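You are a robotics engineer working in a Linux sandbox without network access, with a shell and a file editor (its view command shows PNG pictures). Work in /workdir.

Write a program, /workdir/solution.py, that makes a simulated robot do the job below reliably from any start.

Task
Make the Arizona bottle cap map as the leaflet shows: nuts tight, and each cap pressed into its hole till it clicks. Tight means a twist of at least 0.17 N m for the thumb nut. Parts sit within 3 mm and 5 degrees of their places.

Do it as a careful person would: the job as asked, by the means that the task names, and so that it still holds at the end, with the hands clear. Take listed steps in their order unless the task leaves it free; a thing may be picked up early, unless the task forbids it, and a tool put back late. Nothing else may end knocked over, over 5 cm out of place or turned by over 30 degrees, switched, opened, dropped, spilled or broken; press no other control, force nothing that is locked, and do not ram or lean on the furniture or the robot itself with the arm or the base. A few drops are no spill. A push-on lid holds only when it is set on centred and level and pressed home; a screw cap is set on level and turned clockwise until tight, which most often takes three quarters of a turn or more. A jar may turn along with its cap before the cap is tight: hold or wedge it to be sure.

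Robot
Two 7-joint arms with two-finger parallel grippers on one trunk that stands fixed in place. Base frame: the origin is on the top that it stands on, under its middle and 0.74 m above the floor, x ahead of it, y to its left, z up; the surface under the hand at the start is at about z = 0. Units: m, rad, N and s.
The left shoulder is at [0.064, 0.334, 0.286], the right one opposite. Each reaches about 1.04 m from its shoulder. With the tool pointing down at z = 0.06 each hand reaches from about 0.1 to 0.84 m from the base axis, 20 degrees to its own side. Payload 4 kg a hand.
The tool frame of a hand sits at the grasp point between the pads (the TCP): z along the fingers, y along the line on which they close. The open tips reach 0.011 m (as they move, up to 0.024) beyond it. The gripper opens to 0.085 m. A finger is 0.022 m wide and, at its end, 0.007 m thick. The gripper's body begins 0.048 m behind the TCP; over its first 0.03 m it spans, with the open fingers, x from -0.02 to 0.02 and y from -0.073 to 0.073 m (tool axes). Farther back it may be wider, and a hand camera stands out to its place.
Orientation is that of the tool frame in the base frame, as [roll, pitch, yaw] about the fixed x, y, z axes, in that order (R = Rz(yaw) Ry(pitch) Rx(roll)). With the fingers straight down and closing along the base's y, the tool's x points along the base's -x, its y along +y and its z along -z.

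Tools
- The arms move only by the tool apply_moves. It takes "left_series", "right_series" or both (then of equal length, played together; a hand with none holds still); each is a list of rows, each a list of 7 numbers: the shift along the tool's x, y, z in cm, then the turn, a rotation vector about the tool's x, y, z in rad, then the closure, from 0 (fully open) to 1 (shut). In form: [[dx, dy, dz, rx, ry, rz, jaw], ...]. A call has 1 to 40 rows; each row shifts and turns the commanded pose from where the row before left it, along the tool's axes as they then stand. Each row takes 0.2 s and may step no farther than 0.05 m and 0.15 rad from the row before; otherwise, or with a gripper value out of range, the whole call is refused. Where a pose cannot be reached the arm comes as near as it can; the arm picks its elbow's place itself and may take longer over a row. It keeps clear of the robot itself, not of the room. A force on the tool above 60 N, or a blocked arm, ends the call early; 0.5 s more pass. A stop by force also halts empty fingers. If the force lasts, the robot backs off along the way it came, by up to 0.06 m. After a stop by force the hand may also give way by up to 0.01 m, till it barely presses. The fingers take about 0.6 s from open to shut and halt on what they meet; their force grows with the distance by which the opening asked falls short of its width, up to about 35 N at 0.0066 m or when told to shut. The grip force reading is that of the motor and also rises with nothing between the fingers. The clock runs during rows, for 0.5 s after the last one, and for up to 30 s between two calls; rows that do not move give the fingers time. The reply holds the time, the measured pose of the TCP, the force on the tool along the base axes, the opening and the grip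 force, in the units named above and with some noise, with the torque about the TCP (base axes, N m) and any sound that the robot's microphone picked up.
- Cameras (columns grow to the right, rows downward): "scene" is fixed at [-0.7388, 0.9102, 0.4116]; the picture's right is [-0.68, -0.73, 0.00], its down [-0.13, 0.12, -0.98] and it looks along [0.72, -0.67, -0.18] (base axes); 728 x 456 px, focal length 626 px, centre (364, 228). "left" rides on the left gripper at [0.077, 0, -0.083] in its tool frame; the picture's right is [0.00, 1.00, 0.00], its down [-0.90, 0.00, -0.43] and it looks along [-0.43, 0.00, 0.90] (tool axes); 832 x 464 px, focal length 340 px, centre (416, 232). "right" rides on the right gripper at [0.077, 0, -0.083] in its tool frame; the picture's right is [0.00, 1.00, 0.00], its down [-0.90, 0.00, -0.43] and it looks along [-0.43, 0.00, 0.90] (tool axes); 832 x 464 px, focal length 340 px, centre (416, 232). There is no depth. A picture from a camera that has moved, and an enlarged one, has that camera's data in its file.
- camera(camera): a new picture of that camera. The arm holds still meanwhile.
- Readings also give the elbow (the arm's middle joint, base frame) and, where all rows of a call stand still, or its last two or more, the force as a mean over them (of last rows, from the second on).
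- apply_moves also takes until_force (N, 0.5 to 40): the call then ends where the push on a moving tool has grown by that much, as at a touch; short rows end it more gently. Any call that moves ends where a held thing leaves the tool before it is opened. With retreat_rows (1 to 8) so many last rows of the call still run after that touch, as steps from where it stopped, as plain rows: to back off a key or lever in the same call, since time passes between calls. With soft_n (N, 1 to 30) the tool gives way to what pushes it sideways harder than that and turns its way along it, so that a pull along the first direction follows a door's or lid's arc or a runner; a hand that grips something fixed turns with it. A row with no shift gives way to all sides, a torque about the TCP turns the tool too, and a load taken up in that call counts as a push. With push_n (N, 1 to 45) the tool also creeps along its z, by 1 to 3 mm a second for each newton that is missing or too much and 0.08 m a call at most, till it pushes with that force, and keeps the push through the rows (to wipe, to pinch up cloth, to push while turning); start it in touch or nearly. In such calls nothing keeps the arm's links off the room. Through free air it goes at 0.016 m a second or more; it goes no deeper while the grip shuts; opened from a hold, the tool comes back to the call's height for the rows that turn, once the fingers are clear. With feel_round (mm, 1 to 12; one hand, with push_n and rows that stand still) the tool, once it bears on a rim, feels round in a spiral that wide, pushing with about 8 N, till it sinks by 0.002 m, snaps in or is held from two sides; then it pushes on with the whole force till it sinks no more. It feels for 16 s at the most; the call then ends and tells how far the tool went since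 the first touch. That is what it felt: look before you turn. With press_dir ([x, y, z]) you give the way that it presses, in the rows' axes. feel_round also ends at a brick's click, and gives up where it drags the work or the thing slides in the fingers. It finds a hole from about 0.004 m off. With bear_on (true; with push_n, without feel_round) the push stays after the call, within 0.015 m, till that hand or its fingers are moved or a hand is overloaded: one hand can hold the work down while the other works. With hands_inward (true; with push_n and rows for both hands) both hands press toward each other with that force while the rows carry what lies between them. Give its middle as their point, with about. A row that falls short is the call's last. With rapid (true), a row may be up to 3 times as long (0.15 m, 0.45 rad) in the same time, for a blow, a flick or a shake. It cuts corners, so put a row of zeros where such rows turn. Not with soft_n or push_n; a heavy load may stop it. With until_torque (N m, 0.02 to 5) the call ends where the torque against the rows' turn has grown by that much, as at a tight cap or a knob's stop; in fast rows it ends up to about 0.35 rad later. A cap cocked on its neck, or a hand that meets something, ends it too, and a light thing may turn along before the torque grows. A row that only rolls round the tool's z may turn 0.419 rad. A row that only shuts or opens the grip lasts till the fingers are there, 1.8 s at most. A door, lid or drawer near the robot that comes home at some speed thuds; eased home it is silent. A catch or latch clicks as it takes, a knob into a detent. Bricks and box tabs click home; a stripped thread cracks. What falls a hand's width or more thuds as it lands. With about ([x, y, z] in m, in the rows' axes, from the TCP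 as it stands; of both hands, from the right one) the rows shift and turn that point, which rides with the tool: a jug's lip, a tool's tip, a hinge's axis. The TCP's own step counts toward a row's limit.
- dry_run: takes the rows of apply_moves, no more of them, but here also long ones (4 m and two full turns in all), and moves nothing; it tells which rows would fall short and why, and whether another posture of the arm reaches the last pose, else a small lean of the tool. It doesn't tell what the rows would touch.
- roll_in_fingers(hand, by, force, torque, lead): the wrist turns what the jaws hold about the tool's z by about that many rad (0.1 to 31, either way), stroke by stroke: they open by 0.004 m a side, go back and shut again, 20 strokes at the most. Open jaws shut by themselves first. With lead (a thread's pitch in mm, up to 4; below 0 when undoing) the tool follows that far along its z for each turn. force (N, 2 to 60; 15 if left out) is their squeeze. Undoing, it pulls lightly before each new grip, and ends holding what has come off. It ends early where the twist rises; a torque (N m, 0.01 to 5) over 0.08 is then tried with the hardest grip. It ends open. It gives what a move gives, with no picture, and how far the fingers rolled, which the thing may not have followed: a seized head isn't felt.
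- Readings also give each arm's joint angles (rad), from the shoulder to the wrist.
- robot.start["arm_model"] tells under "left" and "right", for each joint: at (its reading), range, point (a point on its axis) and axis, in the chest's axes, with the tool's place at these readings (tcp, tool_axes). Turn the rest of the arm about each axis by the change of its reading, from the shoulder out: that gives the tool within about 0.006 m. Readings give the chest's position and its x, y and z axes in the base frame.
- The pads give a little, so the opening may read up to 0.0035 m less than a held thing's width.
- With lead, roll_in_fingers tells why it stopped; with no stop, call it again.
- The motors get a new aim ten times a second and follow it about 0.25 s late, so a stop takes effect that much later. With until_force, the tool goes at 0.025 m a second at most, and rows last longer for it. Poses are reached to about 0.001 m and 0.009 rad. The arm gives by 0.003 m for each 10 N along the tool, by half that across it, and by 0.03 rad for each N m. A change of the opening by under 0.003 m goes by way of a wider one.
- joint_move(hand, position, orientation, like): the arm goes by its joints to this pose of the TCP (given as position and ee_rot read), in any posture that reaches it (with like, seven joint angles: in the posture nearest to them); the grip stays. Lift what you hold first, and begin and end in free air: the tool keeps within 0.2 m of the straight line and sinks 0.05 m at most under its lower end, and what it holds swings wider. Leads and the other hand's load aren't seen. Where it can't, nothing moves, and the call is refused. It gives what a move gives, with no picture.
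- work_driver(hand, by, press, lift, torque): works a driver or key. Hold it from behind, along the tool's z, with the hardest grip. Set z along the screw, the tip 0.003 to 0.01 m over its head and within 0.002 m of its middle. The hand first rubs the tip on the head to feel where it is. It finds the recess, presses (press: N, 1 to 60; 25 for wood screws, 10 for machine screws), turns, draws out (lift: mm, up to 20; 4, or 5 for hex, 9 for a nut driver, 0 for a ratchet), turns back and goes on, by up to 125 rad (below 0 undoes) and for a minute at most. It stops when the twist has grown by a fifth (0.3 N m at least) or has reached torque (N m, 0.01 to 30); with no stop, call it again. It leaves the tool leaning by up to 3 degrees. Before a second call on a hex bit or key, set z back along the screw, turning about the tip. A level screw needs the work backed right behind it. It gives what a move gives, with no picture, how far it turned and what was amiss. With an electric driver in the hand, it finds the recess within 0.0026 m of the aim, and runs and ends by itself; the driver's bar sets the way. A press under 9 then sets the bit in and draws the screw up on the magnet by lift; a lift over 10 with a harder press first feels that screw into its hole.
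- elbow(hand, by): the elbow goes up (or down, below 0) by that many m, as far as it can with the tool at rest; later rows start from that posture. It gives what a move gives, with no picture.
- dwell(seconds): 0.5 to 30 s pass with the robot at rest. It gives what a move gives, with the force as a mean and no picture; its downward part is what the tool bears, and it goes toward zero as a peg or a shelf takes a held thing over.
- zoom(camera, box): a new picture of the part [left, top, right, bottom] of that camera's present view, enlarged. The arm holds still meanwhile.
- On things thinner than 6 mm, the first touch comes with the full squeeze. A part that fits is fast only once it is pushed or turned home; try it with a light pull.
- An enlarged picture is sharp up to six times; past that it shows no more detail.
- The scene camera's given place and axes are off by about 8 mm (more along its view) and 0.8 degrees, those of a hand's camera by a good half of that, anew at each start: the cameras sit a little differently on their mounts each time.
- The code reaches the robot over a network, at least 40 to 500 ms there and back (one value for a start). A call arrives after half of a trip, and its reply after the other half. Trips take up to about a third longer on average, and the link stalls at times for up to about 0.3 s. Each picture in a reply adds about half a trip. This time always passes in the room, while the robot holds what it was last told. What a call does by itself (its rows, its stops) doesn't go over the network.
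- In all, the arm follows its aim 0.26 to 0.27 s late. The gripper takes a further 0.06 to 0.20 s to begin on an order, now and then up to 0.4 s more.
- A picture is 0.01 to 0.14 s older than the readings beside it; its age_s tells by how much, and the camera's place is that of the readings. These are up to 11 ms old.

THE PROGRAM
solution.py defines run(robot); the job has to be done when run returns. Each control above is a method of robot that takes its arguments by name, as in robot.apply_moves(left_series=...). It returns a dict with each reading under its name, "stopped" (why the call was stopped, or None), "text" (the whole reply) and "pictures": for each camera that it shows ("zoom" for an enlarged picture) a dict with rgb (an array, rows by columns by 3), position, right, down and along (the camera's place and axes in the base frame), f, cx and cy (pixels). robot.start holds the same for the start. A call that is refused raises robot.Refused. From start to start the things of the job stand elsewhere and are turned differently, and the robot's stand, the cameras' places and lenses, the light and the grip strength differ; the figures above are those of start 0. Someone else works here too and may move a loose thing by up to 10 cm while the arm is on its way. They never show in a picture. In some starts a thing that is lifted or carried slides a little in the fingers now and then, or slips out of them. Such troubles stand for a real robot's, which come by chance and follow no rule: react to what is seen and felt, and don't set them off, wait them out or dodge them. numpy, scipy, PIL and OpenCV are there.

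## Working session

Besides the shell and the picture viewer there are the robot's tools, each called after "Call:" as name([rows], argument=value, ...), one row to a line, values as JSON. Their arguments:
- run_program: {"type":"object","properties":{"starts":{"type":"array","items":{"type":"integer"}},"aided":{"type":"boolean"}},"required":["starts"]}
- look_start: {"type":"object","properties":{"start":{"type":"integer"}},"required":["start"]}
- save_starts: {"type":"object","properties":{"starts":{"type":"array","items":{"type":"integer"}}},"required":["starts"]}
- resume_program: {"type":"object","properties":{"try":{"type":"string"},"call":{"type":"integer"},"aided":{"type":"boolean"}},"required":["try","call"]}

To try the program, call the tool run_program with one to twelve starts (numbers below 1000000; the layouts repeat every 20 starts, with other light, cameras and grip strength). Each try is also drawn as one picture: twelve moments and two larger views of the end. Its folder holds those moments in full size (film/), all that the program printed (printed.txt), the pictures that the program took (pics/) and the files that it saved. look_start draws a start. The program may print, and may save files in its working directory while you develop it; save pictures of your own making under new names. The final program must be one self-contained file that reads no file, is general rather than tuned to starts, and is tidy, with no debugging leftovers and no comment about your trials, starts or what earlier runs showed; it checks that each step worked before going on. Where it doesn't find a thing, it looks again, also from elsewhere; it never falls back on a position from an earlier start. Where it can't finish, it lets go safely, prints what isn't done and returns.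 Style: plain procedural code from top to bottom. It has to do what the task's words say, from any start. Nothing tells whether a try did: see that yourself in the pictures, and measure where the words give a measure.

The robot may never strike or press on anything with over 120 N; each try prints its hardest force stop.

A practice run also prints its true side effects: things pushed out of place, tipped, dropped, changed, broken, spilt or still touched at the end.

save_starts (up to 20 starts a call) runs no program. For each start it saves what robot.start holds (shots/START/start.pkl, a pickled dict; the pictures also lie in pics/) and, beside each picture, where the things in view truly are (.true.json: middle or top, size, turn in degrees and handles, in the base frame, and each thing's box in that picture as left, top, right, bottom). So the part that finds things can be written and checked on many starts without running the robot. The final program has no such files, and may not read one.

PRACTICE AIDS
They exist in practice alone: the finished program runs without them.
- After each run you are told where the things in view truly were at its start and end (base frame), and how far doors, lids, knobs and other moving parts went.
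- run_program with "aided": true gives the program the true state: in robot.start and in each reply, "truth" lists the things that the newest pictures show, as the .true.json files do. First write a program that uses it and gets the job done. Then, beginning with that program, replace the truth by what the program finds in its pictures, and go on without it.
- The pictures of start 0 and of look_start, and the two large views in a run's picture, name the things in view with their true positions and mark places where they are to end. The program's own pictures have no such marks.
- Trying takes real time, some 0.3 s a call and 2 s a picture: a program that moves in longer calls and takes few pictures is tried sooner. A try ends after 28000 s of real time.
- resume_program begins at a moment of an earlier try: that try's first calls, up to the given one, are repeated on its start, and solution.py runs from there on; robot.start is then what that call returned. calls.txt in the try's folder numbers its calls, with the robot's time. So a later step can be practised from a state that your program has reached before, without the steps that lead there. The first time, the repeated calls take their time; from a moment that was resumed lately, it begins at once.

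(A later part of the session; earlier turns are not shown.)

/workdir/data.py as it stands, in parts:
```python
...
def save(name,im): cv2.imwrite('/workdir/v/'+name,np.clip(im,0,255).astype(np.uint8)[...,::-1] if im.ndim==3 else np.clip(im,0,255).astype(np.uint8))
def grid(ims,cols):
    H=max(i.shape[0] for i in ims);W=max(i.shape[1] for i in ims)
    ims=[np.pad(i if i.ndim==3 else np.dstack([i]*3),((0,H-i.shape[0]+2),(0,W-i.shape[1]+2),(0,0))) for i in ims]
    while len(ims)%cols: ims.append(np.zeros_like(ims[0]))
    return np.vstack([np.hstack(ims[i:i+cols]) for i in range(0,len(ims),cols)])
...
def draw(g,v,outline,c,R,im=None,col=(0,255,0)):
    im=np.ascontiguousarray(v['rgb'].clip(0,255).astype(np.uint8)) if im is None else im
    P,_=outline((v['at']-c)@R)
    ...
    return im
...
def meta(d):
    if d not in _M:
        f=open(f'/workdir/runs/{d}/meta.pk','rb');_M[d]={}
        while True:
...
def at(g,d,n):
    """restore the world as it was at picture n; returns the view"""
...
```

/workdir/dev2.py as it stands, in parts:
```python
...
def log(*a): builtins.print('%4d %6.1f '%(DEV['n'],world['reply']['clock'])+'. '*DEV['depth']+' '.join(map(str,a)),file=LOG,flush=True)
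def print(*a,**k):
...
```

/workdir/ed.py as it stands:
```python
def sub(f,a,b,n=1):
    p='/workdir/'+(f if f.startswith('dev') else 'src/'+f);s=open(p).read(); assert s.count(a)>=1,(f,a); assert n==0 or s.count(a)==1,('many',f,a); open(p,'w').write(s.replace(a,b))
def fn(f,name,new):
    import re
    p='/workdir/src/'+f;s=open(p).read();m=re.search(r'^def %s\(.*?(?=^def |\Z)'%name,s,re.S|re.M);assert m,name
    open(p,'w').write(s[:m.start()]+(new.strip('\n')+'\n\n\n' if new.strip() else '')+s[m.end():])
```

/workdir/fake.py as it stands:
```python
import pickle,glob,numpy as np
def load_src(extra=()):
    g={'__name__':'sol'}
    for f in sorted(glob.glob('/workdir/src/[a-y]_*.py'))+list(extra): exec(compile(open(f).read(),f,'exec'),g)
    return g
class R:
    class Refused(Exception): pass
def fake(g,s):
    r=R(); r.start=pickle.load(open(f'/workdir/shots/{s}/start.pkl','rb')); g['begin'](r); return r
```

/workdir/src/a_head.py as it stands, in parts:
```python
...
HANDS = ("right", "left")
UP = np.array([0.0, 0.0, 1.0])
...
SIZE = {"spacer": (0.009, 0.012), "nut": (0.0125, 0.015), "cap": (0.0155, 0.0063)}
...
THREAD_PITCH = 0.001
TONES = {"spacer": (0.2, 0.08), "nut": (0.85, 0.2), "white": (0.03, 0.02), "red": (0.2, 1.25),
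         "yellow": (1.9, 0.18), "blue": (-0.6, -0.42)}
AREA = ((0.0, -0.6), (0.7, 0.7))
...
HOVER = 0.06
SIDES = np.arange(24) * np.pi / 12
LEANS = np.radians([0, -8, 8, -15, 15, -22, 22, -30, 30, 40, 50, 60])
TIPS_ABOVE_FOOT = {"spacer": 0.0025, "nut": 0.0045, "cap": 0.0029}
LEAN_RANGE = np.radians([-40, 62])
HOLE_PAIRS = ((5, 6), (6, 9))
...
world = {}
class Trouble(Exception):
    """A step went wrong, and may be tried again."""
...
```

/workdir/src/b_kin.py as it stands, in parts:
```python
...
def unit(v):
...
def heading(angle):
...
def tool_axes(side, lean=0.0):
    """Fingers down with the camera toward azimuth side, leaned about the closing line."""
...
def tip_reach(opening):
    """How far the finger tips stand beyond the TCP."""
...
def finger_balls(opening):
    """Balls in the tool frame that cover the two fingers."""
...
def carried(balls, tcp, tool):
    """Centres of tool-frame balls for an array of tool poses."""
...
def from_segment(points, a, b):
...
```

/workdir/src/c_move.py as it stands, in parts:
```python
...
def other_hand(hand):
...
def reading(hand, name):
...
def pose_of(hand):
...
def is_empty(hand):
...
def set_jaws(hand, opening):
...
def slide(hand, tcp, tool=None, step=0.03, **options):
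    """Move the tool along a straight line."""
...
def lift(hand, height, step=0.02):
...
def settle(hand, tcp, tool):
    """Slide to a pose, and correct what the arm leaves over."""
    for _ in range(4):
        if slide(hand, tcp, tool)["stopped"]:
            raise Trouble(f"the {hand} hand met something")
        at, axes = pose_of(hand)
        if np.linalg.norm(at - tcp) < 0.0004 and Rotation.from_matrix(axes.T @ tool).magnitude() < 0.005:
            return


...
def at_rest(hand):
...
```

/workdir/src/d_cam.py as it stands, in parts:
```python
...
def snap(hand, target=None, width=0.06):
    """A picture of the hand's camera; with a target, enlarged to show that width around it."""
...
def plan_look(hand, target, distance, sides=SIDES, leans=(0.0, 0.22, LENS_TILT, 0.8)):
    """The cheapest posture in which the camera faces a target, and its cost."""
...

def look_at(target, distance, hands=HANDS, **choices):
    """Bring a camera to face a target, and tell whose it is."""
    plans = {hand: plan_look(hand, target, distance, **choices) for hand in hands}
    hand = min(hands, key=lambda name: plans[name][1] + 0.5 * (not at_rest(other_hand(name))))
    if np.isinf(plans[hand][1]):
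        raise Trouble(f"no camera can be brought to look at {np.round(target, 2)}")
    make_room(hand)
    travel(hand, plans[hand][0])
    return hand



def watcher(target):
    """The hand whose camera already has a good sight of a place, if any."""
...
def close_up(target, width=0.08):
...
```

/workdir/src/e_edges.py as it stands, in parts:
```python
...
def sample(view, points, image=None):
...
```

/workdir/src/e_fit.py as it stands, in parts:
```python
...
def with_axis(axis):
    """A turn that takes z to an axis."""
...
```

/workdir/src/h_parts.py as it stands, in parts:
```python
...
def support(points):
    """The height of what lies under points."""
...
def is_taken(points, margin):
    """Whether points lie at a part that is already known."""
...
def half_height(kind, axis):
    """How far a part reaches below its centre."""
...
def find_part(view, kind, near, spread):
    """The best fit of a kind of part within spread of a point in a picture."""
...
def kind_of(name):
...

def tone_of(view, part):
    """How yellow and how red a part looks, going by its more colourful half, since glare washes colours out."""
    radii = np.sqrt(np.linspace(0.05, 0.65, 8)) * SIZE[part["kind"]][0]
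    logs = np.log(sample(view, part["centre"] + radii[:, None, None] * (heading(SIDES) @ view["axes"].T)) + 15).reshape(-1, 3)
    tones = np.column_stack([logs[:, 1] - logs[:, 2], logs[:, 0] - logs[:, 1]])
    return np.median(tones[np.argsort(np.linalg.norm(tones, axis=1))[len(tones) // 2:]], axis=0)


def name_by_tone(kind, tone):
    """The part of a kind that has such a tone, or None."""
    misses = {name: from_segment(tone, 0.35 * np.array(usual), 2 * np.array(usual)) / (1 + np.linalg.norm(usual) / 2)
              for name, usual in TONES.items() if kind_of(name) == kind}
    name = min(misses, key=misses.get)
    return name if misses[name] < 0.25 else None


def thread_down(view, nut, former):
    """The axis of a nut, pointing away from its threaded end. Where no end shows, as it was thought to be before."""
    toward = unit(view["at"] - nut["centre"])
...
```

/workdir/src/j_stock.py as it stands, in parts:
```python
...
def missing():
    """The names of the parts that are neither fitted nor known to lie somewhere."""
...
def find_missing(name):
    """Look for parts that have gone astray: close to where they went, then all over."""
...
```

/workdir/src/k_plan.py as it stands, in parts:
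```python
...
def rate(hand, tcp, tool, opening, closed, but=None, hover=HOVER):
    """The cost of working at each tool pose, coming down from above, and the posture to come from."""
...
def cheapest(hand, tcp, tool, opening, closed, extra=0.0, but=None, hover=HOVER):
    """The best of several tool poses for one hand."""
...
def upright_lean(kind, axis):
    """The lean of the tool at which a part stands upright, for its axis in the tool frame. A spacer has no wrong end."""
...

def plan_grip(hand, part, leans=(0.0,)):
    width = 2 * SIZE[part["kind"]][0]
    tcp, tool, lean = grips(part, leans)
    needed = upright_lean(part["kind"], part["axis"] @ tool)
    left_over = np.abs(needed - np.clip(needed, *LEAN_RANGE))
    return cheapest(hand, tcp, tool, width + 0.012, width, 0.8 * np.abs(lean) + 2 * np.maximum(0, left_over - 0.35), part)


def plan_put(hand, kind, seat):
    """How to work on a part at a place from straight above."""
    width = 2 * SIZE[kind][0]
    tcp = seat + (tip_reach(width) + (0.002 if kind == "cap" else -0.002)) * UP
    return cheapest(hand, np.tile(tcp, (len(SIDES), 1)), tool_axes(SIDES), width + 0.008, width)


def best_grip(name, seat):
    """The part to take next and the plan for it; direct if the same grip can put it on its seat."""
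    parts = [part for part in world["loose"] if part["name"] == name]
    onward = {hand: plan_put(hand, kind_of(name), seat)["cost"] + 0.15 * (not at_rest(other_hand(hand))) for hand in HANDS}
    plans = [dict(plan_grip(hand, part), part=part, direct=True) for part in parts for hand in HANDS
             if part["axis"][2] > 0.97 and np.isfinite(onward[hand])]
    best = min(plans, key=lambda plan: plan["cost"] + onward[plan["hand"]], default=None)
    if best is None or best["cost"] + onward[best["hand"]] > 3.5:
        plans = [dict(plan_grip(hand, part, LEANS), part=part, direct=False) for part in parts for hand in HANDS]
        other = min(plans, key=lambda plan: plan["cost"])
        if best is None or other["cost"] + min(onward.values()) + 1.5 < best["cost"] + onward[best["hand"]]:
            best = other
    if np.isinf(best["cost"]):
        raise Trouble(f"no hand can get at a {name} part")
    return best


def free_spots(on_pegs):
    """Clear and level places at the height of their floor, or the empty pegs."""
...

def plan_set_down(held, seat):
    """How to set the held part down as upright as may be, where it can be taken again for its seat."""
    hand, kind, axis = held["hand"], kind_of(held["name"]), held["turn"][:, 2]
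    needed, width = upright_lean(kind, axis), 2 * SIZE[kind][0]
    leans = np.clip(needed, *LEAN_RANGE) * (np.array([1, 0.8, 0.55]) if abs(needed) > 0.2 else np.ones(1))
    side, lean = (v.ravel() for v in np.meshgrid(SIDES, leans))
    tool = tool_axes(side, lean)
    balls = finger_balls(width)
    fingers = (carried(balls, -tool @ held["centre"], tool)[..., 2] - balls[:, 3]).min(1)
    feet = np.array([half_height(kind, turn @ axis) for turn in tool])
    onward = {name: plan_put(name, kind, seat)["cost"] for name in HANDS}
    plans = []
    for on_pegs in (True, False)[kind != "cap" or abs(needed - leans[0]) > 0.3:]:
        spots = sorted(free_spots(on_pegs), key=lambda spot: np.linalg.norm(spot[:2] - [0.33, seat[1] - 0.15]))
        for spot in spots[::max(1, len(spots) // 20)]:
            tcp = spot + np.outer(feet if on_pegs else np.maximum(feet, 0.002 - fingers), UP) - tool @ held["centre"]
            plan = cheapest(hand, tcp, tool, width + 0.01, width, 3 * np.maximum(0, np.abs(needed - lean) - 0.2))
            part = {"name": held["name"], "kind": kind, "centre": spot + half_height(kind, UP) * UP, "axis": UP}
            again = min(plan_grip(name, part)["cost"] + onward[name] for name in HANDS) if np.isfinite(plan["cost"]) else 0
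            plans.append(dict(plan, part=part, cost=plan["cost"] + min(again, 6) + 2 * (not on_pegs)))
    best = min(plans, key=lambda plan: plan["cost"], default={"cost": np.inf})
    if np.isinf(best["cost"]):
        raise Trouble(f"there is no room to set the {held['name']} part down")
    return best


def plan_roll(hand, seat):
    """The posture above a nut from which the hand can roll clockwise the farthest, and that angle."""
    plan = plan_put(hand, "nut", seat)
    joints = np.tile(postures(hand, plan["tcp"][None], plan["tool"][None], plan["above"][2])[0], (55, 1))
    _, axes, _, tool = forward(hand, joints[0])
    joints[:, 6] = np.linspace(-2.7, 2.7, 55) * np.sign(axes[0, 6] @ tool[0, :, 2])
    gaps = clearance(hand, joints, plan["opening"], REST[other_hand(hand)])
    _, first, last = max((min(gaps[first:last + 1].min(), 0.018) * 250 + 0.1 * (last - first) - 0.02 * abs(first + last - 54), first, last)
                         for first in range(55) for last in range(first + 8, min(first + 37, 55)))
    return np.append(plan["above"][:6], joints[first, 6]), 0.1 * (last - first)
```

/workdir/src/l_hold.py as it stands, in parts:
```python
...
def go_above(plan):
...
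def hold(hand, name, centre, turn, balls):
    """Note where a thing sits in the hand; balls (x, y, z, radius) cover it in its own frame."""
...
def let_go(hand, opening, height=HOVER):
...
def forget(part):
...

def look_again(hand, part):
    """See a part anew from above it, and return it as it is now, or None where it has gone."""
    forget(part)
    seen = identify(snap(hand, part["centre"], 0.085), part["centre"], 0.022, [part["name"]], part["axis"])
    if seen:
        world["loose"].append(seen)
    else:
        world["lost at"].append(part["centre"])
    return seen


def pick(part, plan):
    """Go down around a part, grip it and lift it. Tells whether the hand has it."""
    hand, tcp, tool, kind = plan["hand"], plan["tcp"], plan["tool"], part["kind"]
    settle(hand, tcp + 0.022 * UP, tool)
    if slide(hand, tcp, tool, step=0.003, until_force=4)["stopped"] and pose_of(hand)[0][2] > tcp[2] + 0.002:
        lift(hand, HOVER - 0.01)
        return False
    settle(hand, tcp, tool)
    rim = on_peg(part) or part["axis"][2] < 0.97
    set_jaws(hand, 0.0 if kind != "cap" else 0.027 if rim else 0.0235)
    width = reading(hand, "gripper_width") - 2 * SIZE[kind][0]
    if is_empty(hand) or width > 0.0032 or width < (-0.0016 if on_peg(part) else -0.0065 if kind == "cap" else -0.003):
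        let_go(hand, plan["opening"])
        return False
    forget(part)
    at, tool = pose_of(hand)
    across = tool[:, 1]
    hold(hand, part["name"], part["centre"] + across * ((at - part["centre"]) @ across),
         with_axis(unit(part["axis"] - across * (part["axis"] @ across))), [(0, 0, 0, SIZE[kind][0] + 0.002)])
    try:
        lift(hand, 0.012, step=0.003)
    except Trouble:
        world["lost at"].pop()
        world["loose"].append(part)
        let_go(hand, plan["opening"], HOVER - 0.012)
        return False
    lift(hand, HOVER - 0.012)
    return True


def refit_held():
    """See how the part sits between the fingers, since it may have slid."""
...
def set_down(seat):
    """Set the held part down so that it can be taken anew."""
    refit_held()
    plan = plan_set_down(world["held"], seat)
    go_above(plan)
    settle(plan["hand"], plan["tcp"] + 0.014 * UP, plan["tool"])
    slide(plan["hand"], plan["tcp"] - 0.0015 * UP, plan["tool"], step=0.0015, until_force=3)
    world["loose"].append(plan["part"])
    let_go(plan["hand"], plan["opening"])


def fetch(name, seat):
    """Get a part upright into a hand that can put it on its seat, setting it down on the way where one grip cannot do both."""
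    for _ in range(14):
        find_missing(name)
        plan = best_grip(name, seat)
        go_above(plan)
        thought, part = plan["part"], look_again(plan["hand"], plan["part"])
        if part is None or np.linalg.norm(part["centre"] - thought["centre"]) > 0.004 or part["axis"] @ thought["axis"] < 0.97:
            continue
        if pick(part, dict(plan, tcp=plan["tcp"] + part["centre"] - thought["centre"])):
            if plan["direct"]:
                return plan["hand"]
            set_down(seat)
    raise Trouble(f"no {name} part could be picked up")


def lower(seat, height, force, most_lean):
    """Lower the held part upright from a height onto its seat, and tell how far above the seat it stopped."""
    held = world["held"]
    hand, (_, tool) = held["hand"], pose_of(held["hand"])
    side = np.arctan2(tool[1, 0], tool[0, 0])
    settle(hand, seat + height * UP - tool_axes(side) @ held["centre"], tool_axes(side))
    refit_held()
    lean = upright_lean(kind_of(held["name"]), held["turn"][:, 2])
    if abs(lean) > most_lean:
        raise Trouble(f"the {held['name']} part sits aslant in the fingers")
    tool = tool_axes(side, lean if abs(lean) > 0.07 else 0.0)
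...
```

```bash
cd /workdir; for s in 5 12 17; do grep -h "identify.*-> [a-z]" runs/026_start$s/log.txt | awk '{print $1,$0}' | sed 's/  */ /g' | cut -d' ' -f1,6- | sed 's/identify V[0-9]* \[[^]]*\]//' | awk -F'[ )]' '{v=$(NF-2)} v<0.40' | head -6; done; python3 - <<'E'
from data import *
g=load_src()
v=at(g,'026_start17',594); part=[p for p in g['world']['loose'] if p['name']=='spacer']
c=np.array([0.2427,-0.3662,0.009]); g['world']['loose']=[p for p in g['world']['loose'] if np.linalg.norm(p['centre']-c)>.01]
p=g['find_part'](v,'spacer',c,0.022); print(p,g['tone_of'](v,p))
v2=at(g,'026_start17',596);p2=g['find_part'](v2,'spacer',c,0.022); print(p2,g['tone_of'](v2,p2))
save('a.png',grid([draw(g,v,g['part_outline']('spacer'),p['centre'],g['with_axis'](p['axis'])),v2['rgb']],2))
E
```

```text
160 =  0.0450 [spacer] -> spacer([ 0.495 -0.083 0.009][-1. 0.03 0.03] 0.30) 
40 =  0.0150 [spacer] -> spacer([ 0.2135 -0.4397 0.019 ][ 1. 0.01 -0. ] 0.30) 
124 =  0.0150 [spacer] -> spacer([ 0.2149 -0.4427 0.019 ][ 1. -0.01 -0.01] 0.30) 
142 =  0.0150 [spacer] -> spacer([ 0.316 -0.1594 0.019 ][-0. 0.99 -0.13] 0.31) 
35 =  0.0150 [spacer,nut] -> nut([ 0.4874 -0.1142 0.0224][-0. 1. 0.04] 0.37) 
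{'kind': 'spacer', 'centre': array([ 0.2427, -0.366 ,  0.0089]), 'axis': array([-0.9994, -0.0333,  0.0134]), 'score': np.float64(0.4394776535501603)} [ 0.     -0.2692]
{'kind': 'spacer', 'centre': array([ 0.2425, -0.3663,  0.009 ]), 'axis': array([-0.999 , -0.0436,  0.002 ]), 'score': np.float64(0.4608341362137586)} [0.1731 0.0579]
```

View /workdir/v/a.png

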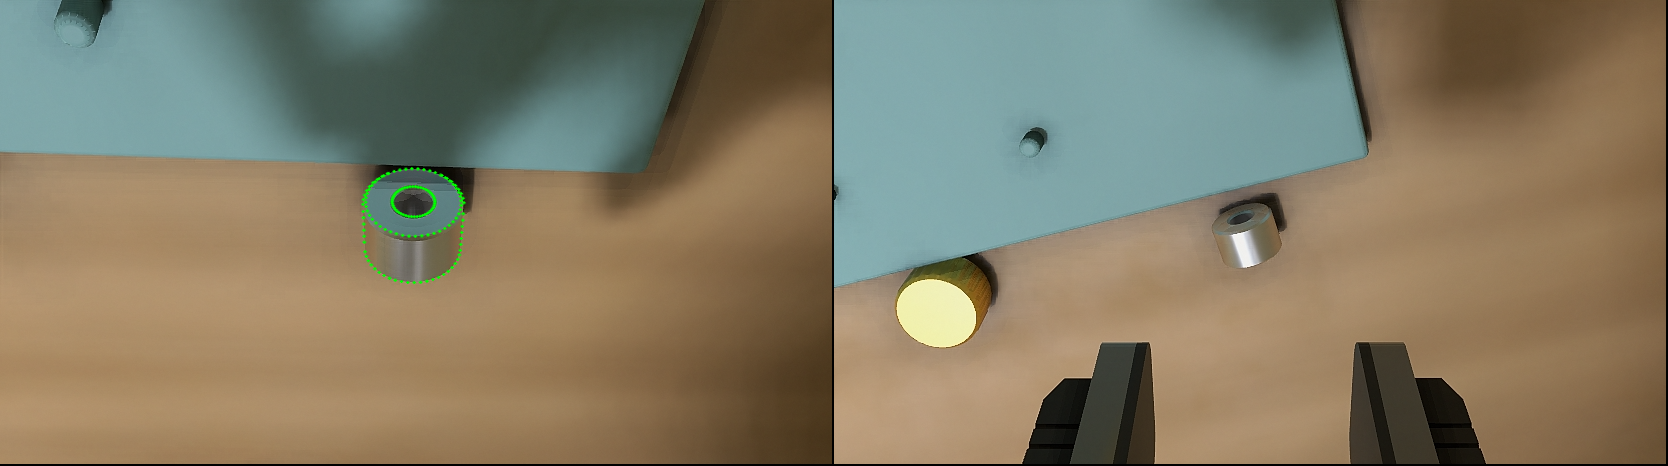

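```bash
cd /workdir; cat > idchk.py <<'E'
import re,sys
from data import *
for d in sorted(x.split('/')[-1] for r in sys.argv[1:] for x in glob.glob(f'runs/{r}_*')):
    M=meta(d);seen=set();o=[]
    for l in open(f'runs/{d}/log.txt'):
        m=re.search(r'identify V(\d+) .*-> (\w+)\(\[([^]]*)\](\[[^]]*\])? ([\d.]+)\)',l)
        if not m: continue
        n,name,c,ax,sc=int(m[1]),m[2],np.array(m[3].split(),float),m[4],float(m[5])
        if name not in('spacer','nut') and not ax: continue
        T=[t for t in (M[n][4] or []) if name in t['name']]
        e=min([np.linalg.norm(np.array(t['centre'])-c) for t in T]+[9])
        k=(name,*c.round(2),round(sc,1))
        if k not in seen: seen.add(k); o.append('%s%s%d:%.2f%s'%(name[0],'L' if ax else '',n,sc,'' if e<.0025 else '(!%.0f)'%(e*1000)))
    print(d,*o)
E
python3 idchk.py 026 027 028 029 030
```

```text
026_start12 n32:0.79 s33:0.55 n35:0.66 nL38:0.46 s39:0.43 sL40:0.30(!87) s52:0.64 sL142:0.31(!232) s147:0.47 s168:0.64
026_start17 n33:0.74 nL35:0.37(!216) n38:0.71 s40:0.59 sL41:0.57 s44:0.59 s54:0.51 s84:0.54 s128:0.54 sL161:0.46 sL186:0.44
026_start3 s34:0.54 n36:0.70 s38:0.54 n40:0.65 n43:0.72 s45:0.53 s76:0.47 s139:0.59
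026_start5 n33:0.75 n35:0.67 n37:0.68 s40:0.50 s42:0.52 s46:0.50 s55:0.56 s109:0.60 s140:0.58 sL160:0.30(!81)
027_start0 n34:0.79 n36:0.77 n38:0.74 s39:0.42 s42:0.56 s43:0.50
027_start1 n34:0.76 n35:0.70 s37:0.54 n39:0.75 s42:0.57 s45:0.42
027_start2 n33:0.76 n34:0.77 s35:0.53 s36:0.53 s37:0.50 n39:0.74
027_start3 s34:0.54 n36:0.68 s38:0.53 n40:0.66 n43:0.76 s45:0.54
028_start0 n34:0.72 n36:0.71 n38:0.75 s39:0.42 s42:0.52 s43:0.51
028_start1 n34:0.78 n35:0.73 n38:0.75 s41:0.57 s44:0.42 s46:0.45
028_start2 n33:0.77 n34:0.77 s35:0.52 s36:0.55 s37:0.46 n39:0.71
028_start3 s34:0.54 n36:0.65 s38:0.55 n40:0.76 n42:0.76 sL46:0.31(!360)
029_start0 n34:0.71 n36:0.71 nL37:0.33(!35) s41:0.50 s43:0.50 s44:0.59
029_start1 n34:0.77 n35:0.74 n38:0.77 s41:0.59 s44:0.42 s46:0.46
029_start2 n33:0.79 n34:0.77 s35:0.53 s36:0.54 s37:0.51 n39:0.74
029_start6 n32:0.78 n36:0.67 s37:0.50 n40:0.74 sL42:0.33(!183) s45:0.52
030_start0 n34:0.71 n36:0.71 n38:0.56 s41:0.52 s42:0.57 sL47:0.34(!106)
030_start1 n34:0.77 n35:0.74 s37:0.55 n39:0.76 s42:0.57 s45:0.43
030_start2 n33:0.75 n34:0.77 s35:0.52 s36:0.53 s37:0.51 n39:0.73
```

```bash
cd /workdir; cp -r src old/src2; python3 - <<'E'
from ed import *
# ---- planning
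fn('k_plan.py','on_peg','')
fn('k_plan.py','grips','''
def corner_poses(kind, corner, side, lean, sign):
    """Tool poses that bring a lower corner of the pads, the back one for a positive sign, to a point."""
    tool = tool_axes(side, lean)
    return corner + 0.011 * sign[:, None] * tool[:, :, 0] - tip_reach(2 * SIZE[kind][0]) * tool[:, :, 2], tool


def sides_of(part):
    axis = part["axis"]
    return SIDES if abs(axis[2]) > 0.97 else np.arctan2(axis[1], axis[0]) + np.array([0, np.pi])


def grips(part, leans):
    """Tool poses that take a part across its round side, and a cap across its rim."""
    kind, middle = part["kind"], part["centre"]
    side, lean = (v.ravel() for v in np.meshgrid(sides_of(part), leans))
    inset = np.sign(lean) * np.interp(np.abs(lean), [0.17, 0.45, 0.8, 1.05], [0.010, 0.005, 0, -0.003])
    if kind == "cap":
        middle, depth = middle - SIZE[kind][1] / 2 * part["axis"], np.interp(np.abs(lean), [0, 0.26], [0.0031, 0.0053])
    else:
        depth = min(half_height(kind, part["axis"]) - TIPS_ABOVE_FOOT[kind], 0.007)
    return corner_poses(kind, middle - np.outer(depth, UP) - inset[:, None] * heading(side), side, lean, np.sign(lean))


def skirt_grips(cap):
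    """Tool poses that take a cap whose rim lies on something: only the corners of the pads hold on its sloping skirt."""
    side, sign = (v.ravel() for v in np.meshgrid(sides_of(cap), (1, -1)))
    corner = cap["centre"] - 0.002 * cap["axis"] - 0.001 * sign[:, None] * heading(side)
    return corner_poses("cap", corner, side, sign * SKIRT_LEAN - np.arcsin(heading(side) @ cap["axis"]), sign)
''')
fn('k_plan.py','plan_grip','''
def plan_grip(hand, part, leans, onward, relay, whim=0.0):
    """The best grip on a part. onward is the cost of putting it on its seat at each lean, relay that of setting it down first."""
    kind, width = part["kind"], 2 * SIZE[part["kind"]][0]
    tcp, tool = grips(part, leans)
    plain = len(tcp)
    if kind == "cap" and part["axis"][2] > 0.8 and len(leans) > 1:
        tcp, tool = (np.concatenate(both) for both in zip((tcp, tool), skirt_grips(part)))
    needed = upright_lean(kind, part["axis"] @ tool)
    off = np.abs(needed[:, None] - leans)
    direct = np.where(off.min(1) < 0.1, onward[off.argmin(1)], np.inf)
    indirect = relay + 2 * np.maximum(0, np.abs(needed - np.clip(needed, *LEAN_RANGE)) - 0.35)
    extra = (np.minimum(direct, indirect) + 0.8 * np.abs(np.arcsin(tool[:, 2, 0])) + 1.5 * (np.arange(len(tcp)) >= plain)
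             + world["random"].uniform(0, whim, len(tcp)))
    plan = cheapest(hand, tcp, tool, width + 0.012, width, extra, part)
    return dict(plan, part=part, direct=(direct < indirect)[plan["index"]], skirt=plan["index"] >= plain)
''')
fn('k_plan.py','plan_put','''
def put_costs(hand, kind, seat, leans):
    """The cost of putting a part on its seat, for each lean of the tool. A nut is turned from straight above."""
    width = 2 * SIZE[kind][0]
    tcp, tool = grips({"kind": kind, "centre": seat + 0.01 * (kind == "cap") * UP, "axis": UP}, leans)
    costs = rate(hand, tcp, tool, width + 0.008, width)[0].reshape(len(leans), -1).min(1)
    return np.where((leans == 0) | (kind != "nut"), costs + 0.15 * (not at_rest(other_hand(hand))), np.inf)


def held_lean():
    """The lean of the tool at which the held part stands upright."""
    lean = upright_lean(kind_of(world["held"]["name"]), world["held"]["turn"][:, 2])
    return lean if abs(lean) > 0.07 else 0.0


def lowest_finger(tool):
    """How far the fingers reach below the centre of the held part, for each of some tool axes."""
    held = world["held"]
    balls = finger_balls(2 * SIZE[kind_of(held["name"])][0])
    return -(carried(balls, -tool @ held["centre"], tool)[..., 2] - balls[:, 3]).min(1)


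def plan_put(seat):
    """How to put the held part upright on its seat, or as near above it as the fingers allow."""
    held = world["held"]
    width, tool = 2 * SIZE[kind_of(held["name"])][0], tool_axes(SIDES, held_lean())
    short = np.maximum(0, support(seat) + 0.002 + lowest_finger(tool) - seat[2])
    plan = cheapest(held["hand"], seat + np.outer(short, UP) - tool @ held["centre"], tool, width + 0.008, width)
    if np.isinf(plan["cost"]):
        raise Trouble(f"the {held['name']} part cannot be put in its place with this grip")
    return plan


def plan_above(kind, seat, hands=HANDS):
    """How to work on a part on its seat from straight above."""
    width = 2 * SIZE[kind][0]
    tcp = np.tile(seat + (tip_reach(width) + (0.002 if kind == "cap" else -0.002)) * UP, (len(SIDES), 1))
    plan = min((cheapest(hand, tcp, tool_axes(SIDES), width + 0.008, width) for hand in hands), key=lambda plan: plan["cost"])
    if np.isinf(plan["cost"]):
        raise Trouble(f"no hand can get above the {kind}'s place")
    return plan
''')
fn('k_plan.py','best_grip','''
def best_grip(name, seat, whim):
    """The plan for taking the next part: straight from above where that goes well, else with any lean."""
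    parts = [part for part in world["loose"] if part["name"] == name]
    for leans in (LEANS[:1], LEANS):
        onward = {hand: put_costs(hand, kind_of(name), seat, leans) for hand in HANDS}
        relay = RELAY_COST + min(costs[0] for costs in onward.values())
        best = min((plan_grip(hand, part, leans, onward[hand], relay, whim) for part in parts for hand in HANDS), key=lambda plan: plan["cost"])
        if best["cost"] < RELAY_COST - 0.5:
            break
    return best
''')
fn('k_plan.py','plan_set_down','''
def plan_set_down(seat):
    """How to set the held part down as upright as may be, where it can be taken again for its seat."""
    held = world["held"]
    hand, kind, axis = held["hand"], kind_of(held["name"]), held["turn"][:, 2]
    needed, width = upright_lean(kind, axis), 2 * SIZE[kind][0]
    leans = np.clip(needed, *LEAN_RANGE) * (np.array([1, 0.8, 0.55]) if abs(needed) > 0.2 else np.ones(1))
    side, lean = (v.ravel() for v in np.meshgrid(SIDES, leans))
    tool = tool_axes(side, lean)
    feet = np.array([half_height(kind, turn @ axis) for turn in tool])
    onward = {name: put_costs(name, kind, seat, LEANS[:1]) for name in HANDS}
    plans = []
    for on_pegs in (True, False)[kind != "cap" or abs(needed - leans[0]) > 0.3:]:
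        spots = sorted(free_spots(on_pegs), key=lambda spot: np.linalg.norm(spot[:2] - [0.33, seat[1] - 0.15]))
        for spot in spots[::max(1, len(spots) // 20)]:
            tcp = spot + np.outer(feet if on_pegs else np.maximum(feet, 0.002 + lowest_finger(tool)), UP) - tool @ held["centre"]
            plan = cheapest(hand, tcp, tool, width + 0.01, width, 3 * np.maximum(0, np.abs(needed - lean) - 0.2))
            if np.isfinite(plan["cost"]):
                part = {"name": held["name"], "kind": kind, "centre": spot + half_height(kind, UP) * UP, "axis": UP}
                again = min(plan_grip(name, part, LEANS[:1], onward[name], 6)["cost"] for name in HANDS)
                away = np.linalg.norm(plan["tcp"] - pose_of(hand)[0])
                plans.append(dict(plan, part=part, cost=plan["cost"] + min(again, 6) + 2 * (not on_pegs) + 2 * away))
    if not plans:
        raise Trouble(f"there is no room to set the {held['name']} part down")
    return min(plans, key=lambda plan: plan["cost"])
''')
sub('k_plan.py','''def plan_roll(hand, seat):
    """The posture above a nut from which the hand can roll clockwise the farthest, and that angle."""
    plan = plan_put(hand, "nut", seat)
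''','''def plan_roll(plan):
    """The posture above a nut from which the hand can roll clockwise the farthest, and that angle."""
    hand = plan["hand"]
''')
sub('a_head.py','''TIPS_ABOVE_FOOT = {"spacer": 0.0025, "nut": 0.0045, "cap": 0.0029}
''','''TIPS_ABOVE_FOOT = {"spacer": 0.0025, "nut": 0.0045}
SKIRT_LEAN = 0.41
SKIRT_SQUEEZE = 0.0238
RIM_SQUEEZE = 0.027
RELAY_COST = 3.0
SURE_SCORE = {"spacer": 0.41, "nut": 0.44, "cap": 0.33}
''')
# ---- holding
fn('l_hold.py','look_again','''
def look_again(hand, part):
    """See a part anew from above it, and return it as it is now, or None where it has gone."""
    forget(part)
    seen = identify(snap(hand, part["centre"], 0.085), part["centre"], 0.022, [part["name"]], part)
    if seen and (seen["score"] > SURE_SCORE[part["kind"]] or is_same(seen, part)):
        world["loose"].append(seen)
        return seen
    return None
''')
fn('l_hold.py','pick','''
def pick(part, plan):
    """Go down around a part, grip it and lift it. Tells whether the hand has it."""
    hand, tcp, tool, kind = plan["hand"], plan["tcp"], plan["tool"], part["kind"]
    settle(hand, tcp + 0.022 * UP, tool)
    if slide(hand, tcp, tool, step=0.003, until_force=4)["stopped"] and pose_of(hand)[0][2] > tcp[2] + 0.002:
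        lift(hand, HOVER - 0.01)
        return False
    settle(hand, tcp, tool)
    set_jaws(hand, SKIRT_SQUEEZE if plan["skirt"] else RIM_SQUEEZE if kind == "cap" else 0.0)
    if plan["skirt"]:
        lift(hand, 0.005, step=0.00025)
    least, most = (-0.0062, -0.003) if plan["skirt"] else (-0.0016 if kind == "cap" else -0.003, 0.0032)
    if is_empty(hand) or not least < reading(hand, "gripper_width") - 2 * SIZE[kind][0] < most:
        let_go(hand, plan["opening"])
        return False
    forget(part)
    at, tool = pose_of(hand)
    across, centre = tool[:, 1], part["centre"] + 0.003 * plan["skirt"] * UP
    hold(hand, part["name"], centre + across * ((at - centre) @ across),
         with_axis(unit(part["axis"] - across * (part["axis"] @ across))), [(0, 0, 0, SIZE[kind][0] + 0.002)])
    try:
        lift(hand, 0.012, step=0.003)
    except Trouble:
        world["lost at"].pop()
        world["loose"].append(part)
        let_go(hand, plan["opening"], HOVER - 0.012)
        return False
    lift(hand, HOVER - 0.012)
    return True
''')
sub('l_hold.py','plan_set_down(world["held"], seat)','plan_set_down(seat)')
fn('l_hold.py','fetch','''
def fetch(name, seat):
    """Get a part into a hand that can put it on its seat, setting it down on the way where one grip cannot do both."""
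    unseen = None
    for tries in range(16):
        find_missing(name)
        plan = best_grip(name, seat, 0.15 * tries)
        thought = plan["part"]
        if np.isinf(plan["cost"]):
            forget(thought)
            world["lost at"].append(thought["centre"])
            continue
        go_above(plan)
        part = look_again(plan["hand"], thought)
        if part is None and unseen and is_same(thought, unseen):
            part = thought
            world["loose"].append(part)
        if part is None:
            unseen = thought
            world["lost at"].append(thought["centre"])
        elif is_same(part, thought) and pick(part, dict(plan, tcp=plan["tcp"] + part["centre"] - thought["centre"])):
            if plan["direct"]:
                return plan["hand"]
            set_down(seat)
    raise Trouble(f"no {name} part could be picked up")
''')
fn('l_hold.py','lower','''
def lower(seat, height, force, most_change):
    """Lower the held part upright from a height onto its seat, and tell how far above the seat it stopped."""
    held = world["held"]
    hand, (_, tool) = held["hand"], pose_of(held["hand"])
    side, lean = np.arctan2(tool[1, 0], tool[0, 0]), np.arcsin(tool[2, 0])
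    settle(hand, seat + height * UP - tool @ held["centre"], tool)
    refit_held()
    if abs(held_lean() - lean) > most_change:
        raise Trouble(f"the {held['name']} part sits aslant in the fingers")
    tool = tool_axes(side, held_lean())
    tcp = seat - tool @ held["centre"]
    settle(hand, tcp + height * UP, tool)
    slide(hand, tcp - 0.003 * UP, tool, step=0.001, until_force=force)
    return pose_of(hand)[0][2] - tcp[2]
''')
# ---- seeing parts
fn('h_parts.py','tone_of','''
def tone_of(view, part):
    """How yellow and how red a part looks, going by its more colourful half, since glare washes colours out."""
    radii = np.sqrt(np.linspace(0.05, 0.85 if part["kind"] == "cap" else 0.65, 10)) * SIZE[part["kind"]][0]
    colours = sample(view, part["centre"] + radii[:, None, None] * (heading(SIDES) @ view["axes"].T)).reshape(-1, 3)
    dull = colours.min(1) < 200
    logs = np.log((colours[dull] if dull.mean() > 0.12 else colours) + 15)
    tones = np.column_stack([logs[:, 1] - logs[:, 2], logs[:, 0] - logs[:, 1]])
    return np.median(tones[np.argsort(np.linalg.norm(tones, axis=1))[len(tones) // 2:]], axis=0)
''')
fn('h_parts.py','name_by_tone','''
def name_by_tone(kind, tone):
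    """The part of a kind that has such a tone, or None. A spacer mirrors what is around it, and only must not be gaudy."""
    if kind == "spacer":
        return kind if np.linalg.norm(tone) < 0.62 else None
    misses = {name: from_segment(tone, 0.35 * np.array(usual), 2 * np.array(usual)) / (1 + np.linalg.norm(usual) / 2)
              for name, usual in TONES.items() if kind_of(name) == kind}
    name = min(misses, key=misses.get)
    return name if misses[name] < 0.25 else None
''')
sub('a_head.py','''TONES = {"spacer": (0.2, 0.08), "nut": (0.85, 0.2), "white": (0.03, 0.02), "red": (0.2, 1.25),
         "yellow": (1.9, 0.18), "blue": (-0.6, -0.42)}''','''TONES = {"nut": (0.85, 0.2), "white": (0.03, 0.02), "red": (0.2, 1.25), "yellow": (1.9, 0.18), "blue": (-0.6, -0.42)}''')
fn('h_parts.py','identify','''
def is_same(part, other):
    """Whether two sightings of a part agree on where and how it lies."""
    aligned = part["axis"] @ other["axis"]
    return np.linalg.norm(part["centre"] - other["centre"]) < 0.004 and (abs(aligned) if part["kind"] == "spacer" else aligned) > 0.97


def identify(view, near, spread, names, former=None):
    """The part, of those named, that a picture shows within spread of a point, or None. former is its last sighting."""
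    found = []
    for kind in sorted({kind_of(name) for name in names}):
        part = find_part(view, kind, near, spread)
        if kind == "nut":
            part["axis"] = thread_down(view, part, former["axis"] if former else UP)
        part["name"] = former["name"] if former and is_same(part, former) else name_by_tone(kind, tone_of(view, part))
        if part["name"] in names and part["score"] > 0.27 and not is_taken(part["centre"], 0.008):
            found.append(part)
    return max(found, key=lambda part: part["score"] - SURE_SCORE[part["kind"]], default=None)
''')
fn('j_stock.py','inspect','''
def second_look(part, view):
    """A doubtful part as a picture from another side shows it, or None where that does not bear it out."""
    way = view["at"] - part["centre"]
    choices = {"sides": np.arctan2(way[1], way[0]) + SIDES[4:-3], "leans": (0.0, 0.22)}
    if not can_look(part["centre"], 0.2, **choices):
        return None
    seen = identify(snap(look_at(part["centre"], 0.2, **choices), part["centre"], 0.07), part["centre"], 0.012, [part["name"]], part)
    sure = SURE_SCORE[part["kind"]]
    return seen if seen and (seen["score"] > sure or is_same(seen, part) and seen["score"] + part["score"] > 2 * sure - 0.1) else None


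def inspect(spots, spread):
    """Look closely at places for the missing parts, taking first those that are in sight."""
    spots = list(spots)
    while spots and missing():
        spot = spots.pop(next((i for i, spot in enumerate(spots[:10]) if watcher(spot)), 0))
        if spread < 0.02 and is_taken(spot, 0.014) or not (watcher(spot) or can_look(spot, 0.26)):
            continue
        view = close_up(spot, 2 * spread + 0.045)
        part = identify(view, spot, spread, missing())
        if part and part["score"] < SURE_SCORE[part["kind"]]:
            part = second_look(part, view)
        world["loose"] += [part] if part else []
''')
sub('d_cam.py','def look_at(','''def can_look(target, distance, **choices):
    return any(np.isfinite(plan_look(hand, target, distance, **choices)[1]) for hand in HANDS)


def look_at(''')
E
cat runs/026_start3/moves.txt | awk '$1>=255 && $1<=345' | grep -n "" | sed -n '1,60p' | cut -d' ' -f1-22 | sed 's/ j \[.*//' | tr -d '[],' | awk '{print $1,$5,$7,$8,$9,"F",$11,$12,$13,"Mz",$17,"w",$19,"g",$21}' | tail -32
```

```text
29:284 3 0.4435 0.1623 0.1277 F -0.3 1.1 0.2 Mz 0.01 w 0.0000 g 26.9
30:285 2 0.2006 0.3644 0.5678 F -1.0 0.0 0.2 Mz -0.01 w 0.0000 g 27.2
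31:286 1 0.2051 -0.3284 0.5675 F 0.1 0.2 -0.2 Mz 0.0 w 0.0366 g 0.1
32:287 2 0.5681 -0.2136 0.0885 F 0.2 0.7 -0.8 Mz 0.03 w 0.0366 g 0.1
33:289 2 0.5671 -0.2129 0.0501 F 0.3 0.7 -0.2 Mz 0.0 w 0.0368 g 0.1
34:290 1 0.5672 -0.213 0.0505 F -0.3 1.0 1.1 Mz 0.01 w 0.0368 g 0.0
35:291 1 0.5677 -0.214 0.0512 F 0.3 0.2 -1.0 Mz -0.01 w 0.0368 g 0.1
36:292 1 0.5676 -0.2128 0.0491 F -0.5 0.0 0.7 Mz 0.0 w 0.0365 g 0.0
37:293 7 0.5669 -0.2134 0.029 F 0.2 0.2 0.9 Mz -0.03 w 0.0365 g 0.1
38:294 1 0.5679 -0.2127 0.0281 F -0.4 0.0 0.1 Mz -0.01 w 0.0365 g 0.0
39:295 1 0.5672 -0.2147 0.0278 F 0.2 0.5 0.0 Mz 0.04 w 0.0371 g 0.1
40:296 1 0.5679 -0.2128 0.0293 F -0.5 0.2 0.3 Mz 0.01 w 0.0371 g 0.0
41:297 1 0.5661 -0.2125 0.0279 F -0.3 0.1 0.0 Mz -0.01 w 0.0371 g 0.1
42:298 1 0.567 -0.2135 0.0284 F 0.4 0.5 0.7 Mz -0.01 w 0.0245 g 32.6
43:299 5 0.5669 -0.2133 0.0405 F 0.0 0.0 -0.8 Mz -0.02 w 0.0245 g 32.9
44:300 3 0.566 -0.2134 0.088 F -0.6 0.0 -1.0 Mz 0.0 w 0.0245 g 33.1
45:301 2 0.2381 0.1092 0.1272 F 0.1 0.5 -0.6 Mz 0.03 w 0.0244 g 33.1
46:304 2 0.2377 0.1096 0.0827 F 0.2 0.0 -1.4 Mz 0.01 w 0.0244 g 32.8
47:305 1 0.2384 0.1113 0.0841 F 0.3 -0.9 0.2 Mz -0.03 w 0.0244 g 32.9
48:306 1 0.2385 0.1095 0.0836 F 1.0 0.2 -0.2 Mz -0.01 w 0.0244 g 32.6
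49:307 1 0.238 0.1105 0.0832 F -0.1 -0.1 -0.6 Mz 0.0 w 0.0244 g 33.3
50:309 1 0.2394 0.1099 0.083 F 0.0 -0.3 -0.6 Mz -0.02 w 0.0244 g 32.7
51:310 20 0.2392 0.1099 0.0723 F -0.3 -0.7 0.1 Mz 0.02 w 0.0244 g 33.2
52:311 1 0.2392 0.11 0.0722 F -2.6 -0.5 1.5 Mz -0.04 w 0.0244 g 7.3
53:312 13 0.2383 0.1097 0.0718 F -4.1 -0.8 -0.3 Mz 0.0 w 0.0244 g 7.5
54:313 1 0.2383 0.1097 0.0718 F 1.1 -0.3 0.9 Mz -0.03 w 0.0338 g 0.0
55:314 9 0.24 0.1094 0.0722 F -0.5 0.1 -0.2 Mz -0.02 w 0.0338 g 0.0
56:315 1 0.2395 0.109 0.0722 F -0.7 -1.7 -0.1 Mz 0.04 w 0.0242 g 7.1
57:316 13 0.2387 0.1093 0.0713 F -2.7 -2.4 0.1 Mz -0.01 w 0.0242 g 9.3
58:317 1 0.2403 0.1097 0.0725 F 0.2 -0.3 -0.3 Mz -0.01 w 0.0338 g 0.0
59:318 9 0.2404 0.1102 0.0723 F 0.0 -0.5 -0.1 Mz 0.02 w 0.0338 g 0.0
60:319 1 0.24 0.1093 0.0721 F 0.6 -2.6 0.5 Mz 0.02 w 0.0247 g 10.1
```

```bash
cd /workdir; python3 - <<'E'
from ed import *
sub('c_move.py','''    for _ in range(4):
        if slide(hand, tcp, tool)["stopped"]:
            raise Trouble(f"the {hand} hand met something")
        at, axes = pose_of(hand)
        if np.linalg.norm(at - tcp) < 0.0004 and Rotation.from_matrix(axes.T @ tool).magnitude() < 0.005:
            return
''','''    for share in (1, 0.7, 0.6, 0.6, 0.6):
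        at, axes = pose_of(hand)
        turn = Rotation.from_matrix(axes.T @ tool).as_rotvec()
        if np.linalg.norm((at - tcp) * [1, 1, 0.6]) < 0.00045 and np.linalg.norm(turn) < 0.007:
            return
        if slide(hand, at + share * (tcp - at), axes @ Rotation.from_rotvec(share * turn).as_matrix())["stopped"]:
            raise Trouble(f"the {hand} hand met something")
''')
E
grep -h "seen_on_seat" runs/026_*/log.txt | cut -c1-150 | sed 's/  */ /g'; grep "fit_board" runs/026_start3/log.txt | tail -5 | cut -c1-60; python3 - <<'E'
from data import *
g=load_src();d='026_start3'
ns=[int(l.split('[V')[1].split(']')[0]) for l in open(f'runs/{d}/log.txt') if 'fit_board [V' in l and ',V' not in l]
ims=[]
for n in ns[-7:]:
    v=at(g,d,n); o=[]; g['world']['posts']['map']=[]
    g['world']['loose']=[]
    for i in range(13):
        s=g['seat_of']('red',i)
        if not g['in_sight'](v,s+0.017*g['heading'](g['SIDES'])).all(): continue
        p=g['find_part'](v,'cap',s,0.01);t=g['tone_of'](v,p)
        sc=g['fit_outline']([v],lambda _:g['joined']([g['raised'](g['circle'](0,r,32),0.0031) for r in (.00875,.0099)]),p['centre'],g['with_axis'](p['axis']),np.array([5e-4,5e-4,1e-4,1e-4,1e-4,1e-4]),(0.001,))[2]
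        o.append('%d%s:%.2f/%.2f %s(%.1f,%.1f)'%(i,'*'*((g['HOLE_COLOURS'][i],i) in g['world']['fitted']),p['score'],sc,(g['name_by_tone']('cap',t) or '-')[0],*t))
    print(n,*o); ims.append(v['rgb'])
save('a.png',grid(ims[-2:],2))
E
```

```text
 76 175.7 . = seen_on_seat right spacer 0 -> spacer([0.4265 0.0459 0.026 ] 0.42) 
 193 359.1 . = seen_on_seat left spacer 2 -> spacer([ 0.2227 -0.0107 0.026 ] 0.46) 
 81 175.8 . = seen_on_seat left spacer 1 -> spacer([0.2342 0.1386 0.026 ] 0.41) 
 155 265.3 . = seen_on_seat left spacer 2 -> spacer([0.4377 0.105 0.026 ] 0.42) 
 106 219.4 . = seen_on_seat left spacer 0 -> spacer([0.4437 0.1626 0.026 ] 0.45) 
 136 265.9 . = seen_on_seat right spacer 2 -> spacer([0.2385 0.1097 0.026 ] 0.44) 
 163 305.8 . = seen_on_seat right spacer 1 -> spacer([0.4269 0.0245 0.026 ] 0.39) 
 485 898.5 . = seen_on_seat left red 5 -> cap([0.3504 0.1571 0.039 ] 0.65) 
 522 945.5 . = seen_on_seat left red 2 -> cap([0.3957 0.1521 0.039 ] 0.62) 
 80 184.6 . = seen_on_seat left spacer 0 -> spacer([0.4322 0.1697 0.026 ] 0.43) 
 136 273.5 . = seen_on_seat right spacer 2 -> spacer([0.2345 0.094 0.026 ] 0.40) 
 982 1454.4 . = fit_board [V982]  [ 0.336   0.1191 -1.6882] 
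1175 1672.3 . = fit_board [V1175]  [ 0.3354  0.1191 -1.688 ]
1377 1894.9 . = fit_board [V1377]  [ 0.3359  0.1182 -1.6944]
1583 2120.7 . = fit_board [V1583]  [ 0.3361  0.1185 -1.6883]
1793 2349.8 . = fit_board [V1793]  [ 0.3365  0.1186 -1.6888]
547 0:0.38/0.15 y(0.3,0.2) 2*:0.47/0.55 r(0.2,1.1) 5*:0.50/0.55 r(0.2,1.0) 6:0.45/0.06 y(0.3,0.1) 7:0.41/0.13 y(0.3,0.2) 8:0.60/0.06 y(0.3,0.1) 11:0.42/0.10 y(0.3,0.1)
773 0:0.47/0.34 y(0.3,0.2) 2*:0.46/0.54 r(0.3,1.1) 5*:0.57/0.60 r(0.2,1.0) 6:0.46/0.11 y(0.3,0.1) 7:0.39/0.10 y(0.3,0.2) 8:0.62/0.08 w(0.3,0.1) 11:0.42/0.08 w(0.3,0.1)
982 0:0.42/0.22 y(0.3,0.2) 1:0.47/0.48 y(1.8,0.1) 2*:0.57/0.64 r(0.2,1.0) 3:0.42/0.26 y(0.3,0.2) 5*:0.62/0.67 r(0.0,0.6) 6:0.41/0.18 y(0.3,0.1) 8:0.44/0.06 y(0.3,0.1) 10:0.41/0.11 y(0.3,0.1)
1175 0:0.59/0.25 y(0.3,0.2) 1:0.50/0.47 y(1.8,0.1) 2*:0.54/0.62 r(0.2,1.0) 3:0.56/0.25 y(0.3,0.2) 5*:0.60/0.65 r(0.1,0.7) 6:0.43/0.04 y(0.3,0.1) 8:0.63/0.21 y(0.3,0.1) 10:0.40/0.12 y(0.3,0.1)
1377 0:0.50/0.16 y(0.3,0.2) 1:0.43/0.46 y(1.8,0.1) 2*:0.54/0.62 r(0.2,1.0) 3:0.45/0.11 y(0.3,0.1) 5*:0.62/0.66 r(0.0,0.7) 6:0.44/0.04 y(0.3,0.1) 8:0.57/0.19 y(0.3,0.1) 10:0.45/0.21 y(0.3,0.1)
1583 0:0.51/0.22 y(0.3,0.2) 1:0.49/0.46 y(1.8,0.1) 2*:0.57/0.65 r(0.2,1.0) 3:0.41/0.17 y(0.3,0.1) 5*:0.63/0.67 r(0.0,0.7) 6:0.43/0.03 y(0.3,0.1) 8:0.55/0.19 y(0.3,0.1) 10:0.43/0.09 y(0.3,0.1)
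1793 0:0.60/0.21 y(0.3,0.2) 1:0.52/0.46 y(1.8,0.1) 2*:0.52/0.62 r(0.2,1.0) 3:0.52/0.27 y(0.3,0.2) 5*:0.64/0.68 r(0.0,0.6) 6:0.43/0.06 y(0.3,0.1) 8:0.59/0.20 y(0.3,0.1) 10:0.39/0.12 y(0.3,0.1)
```

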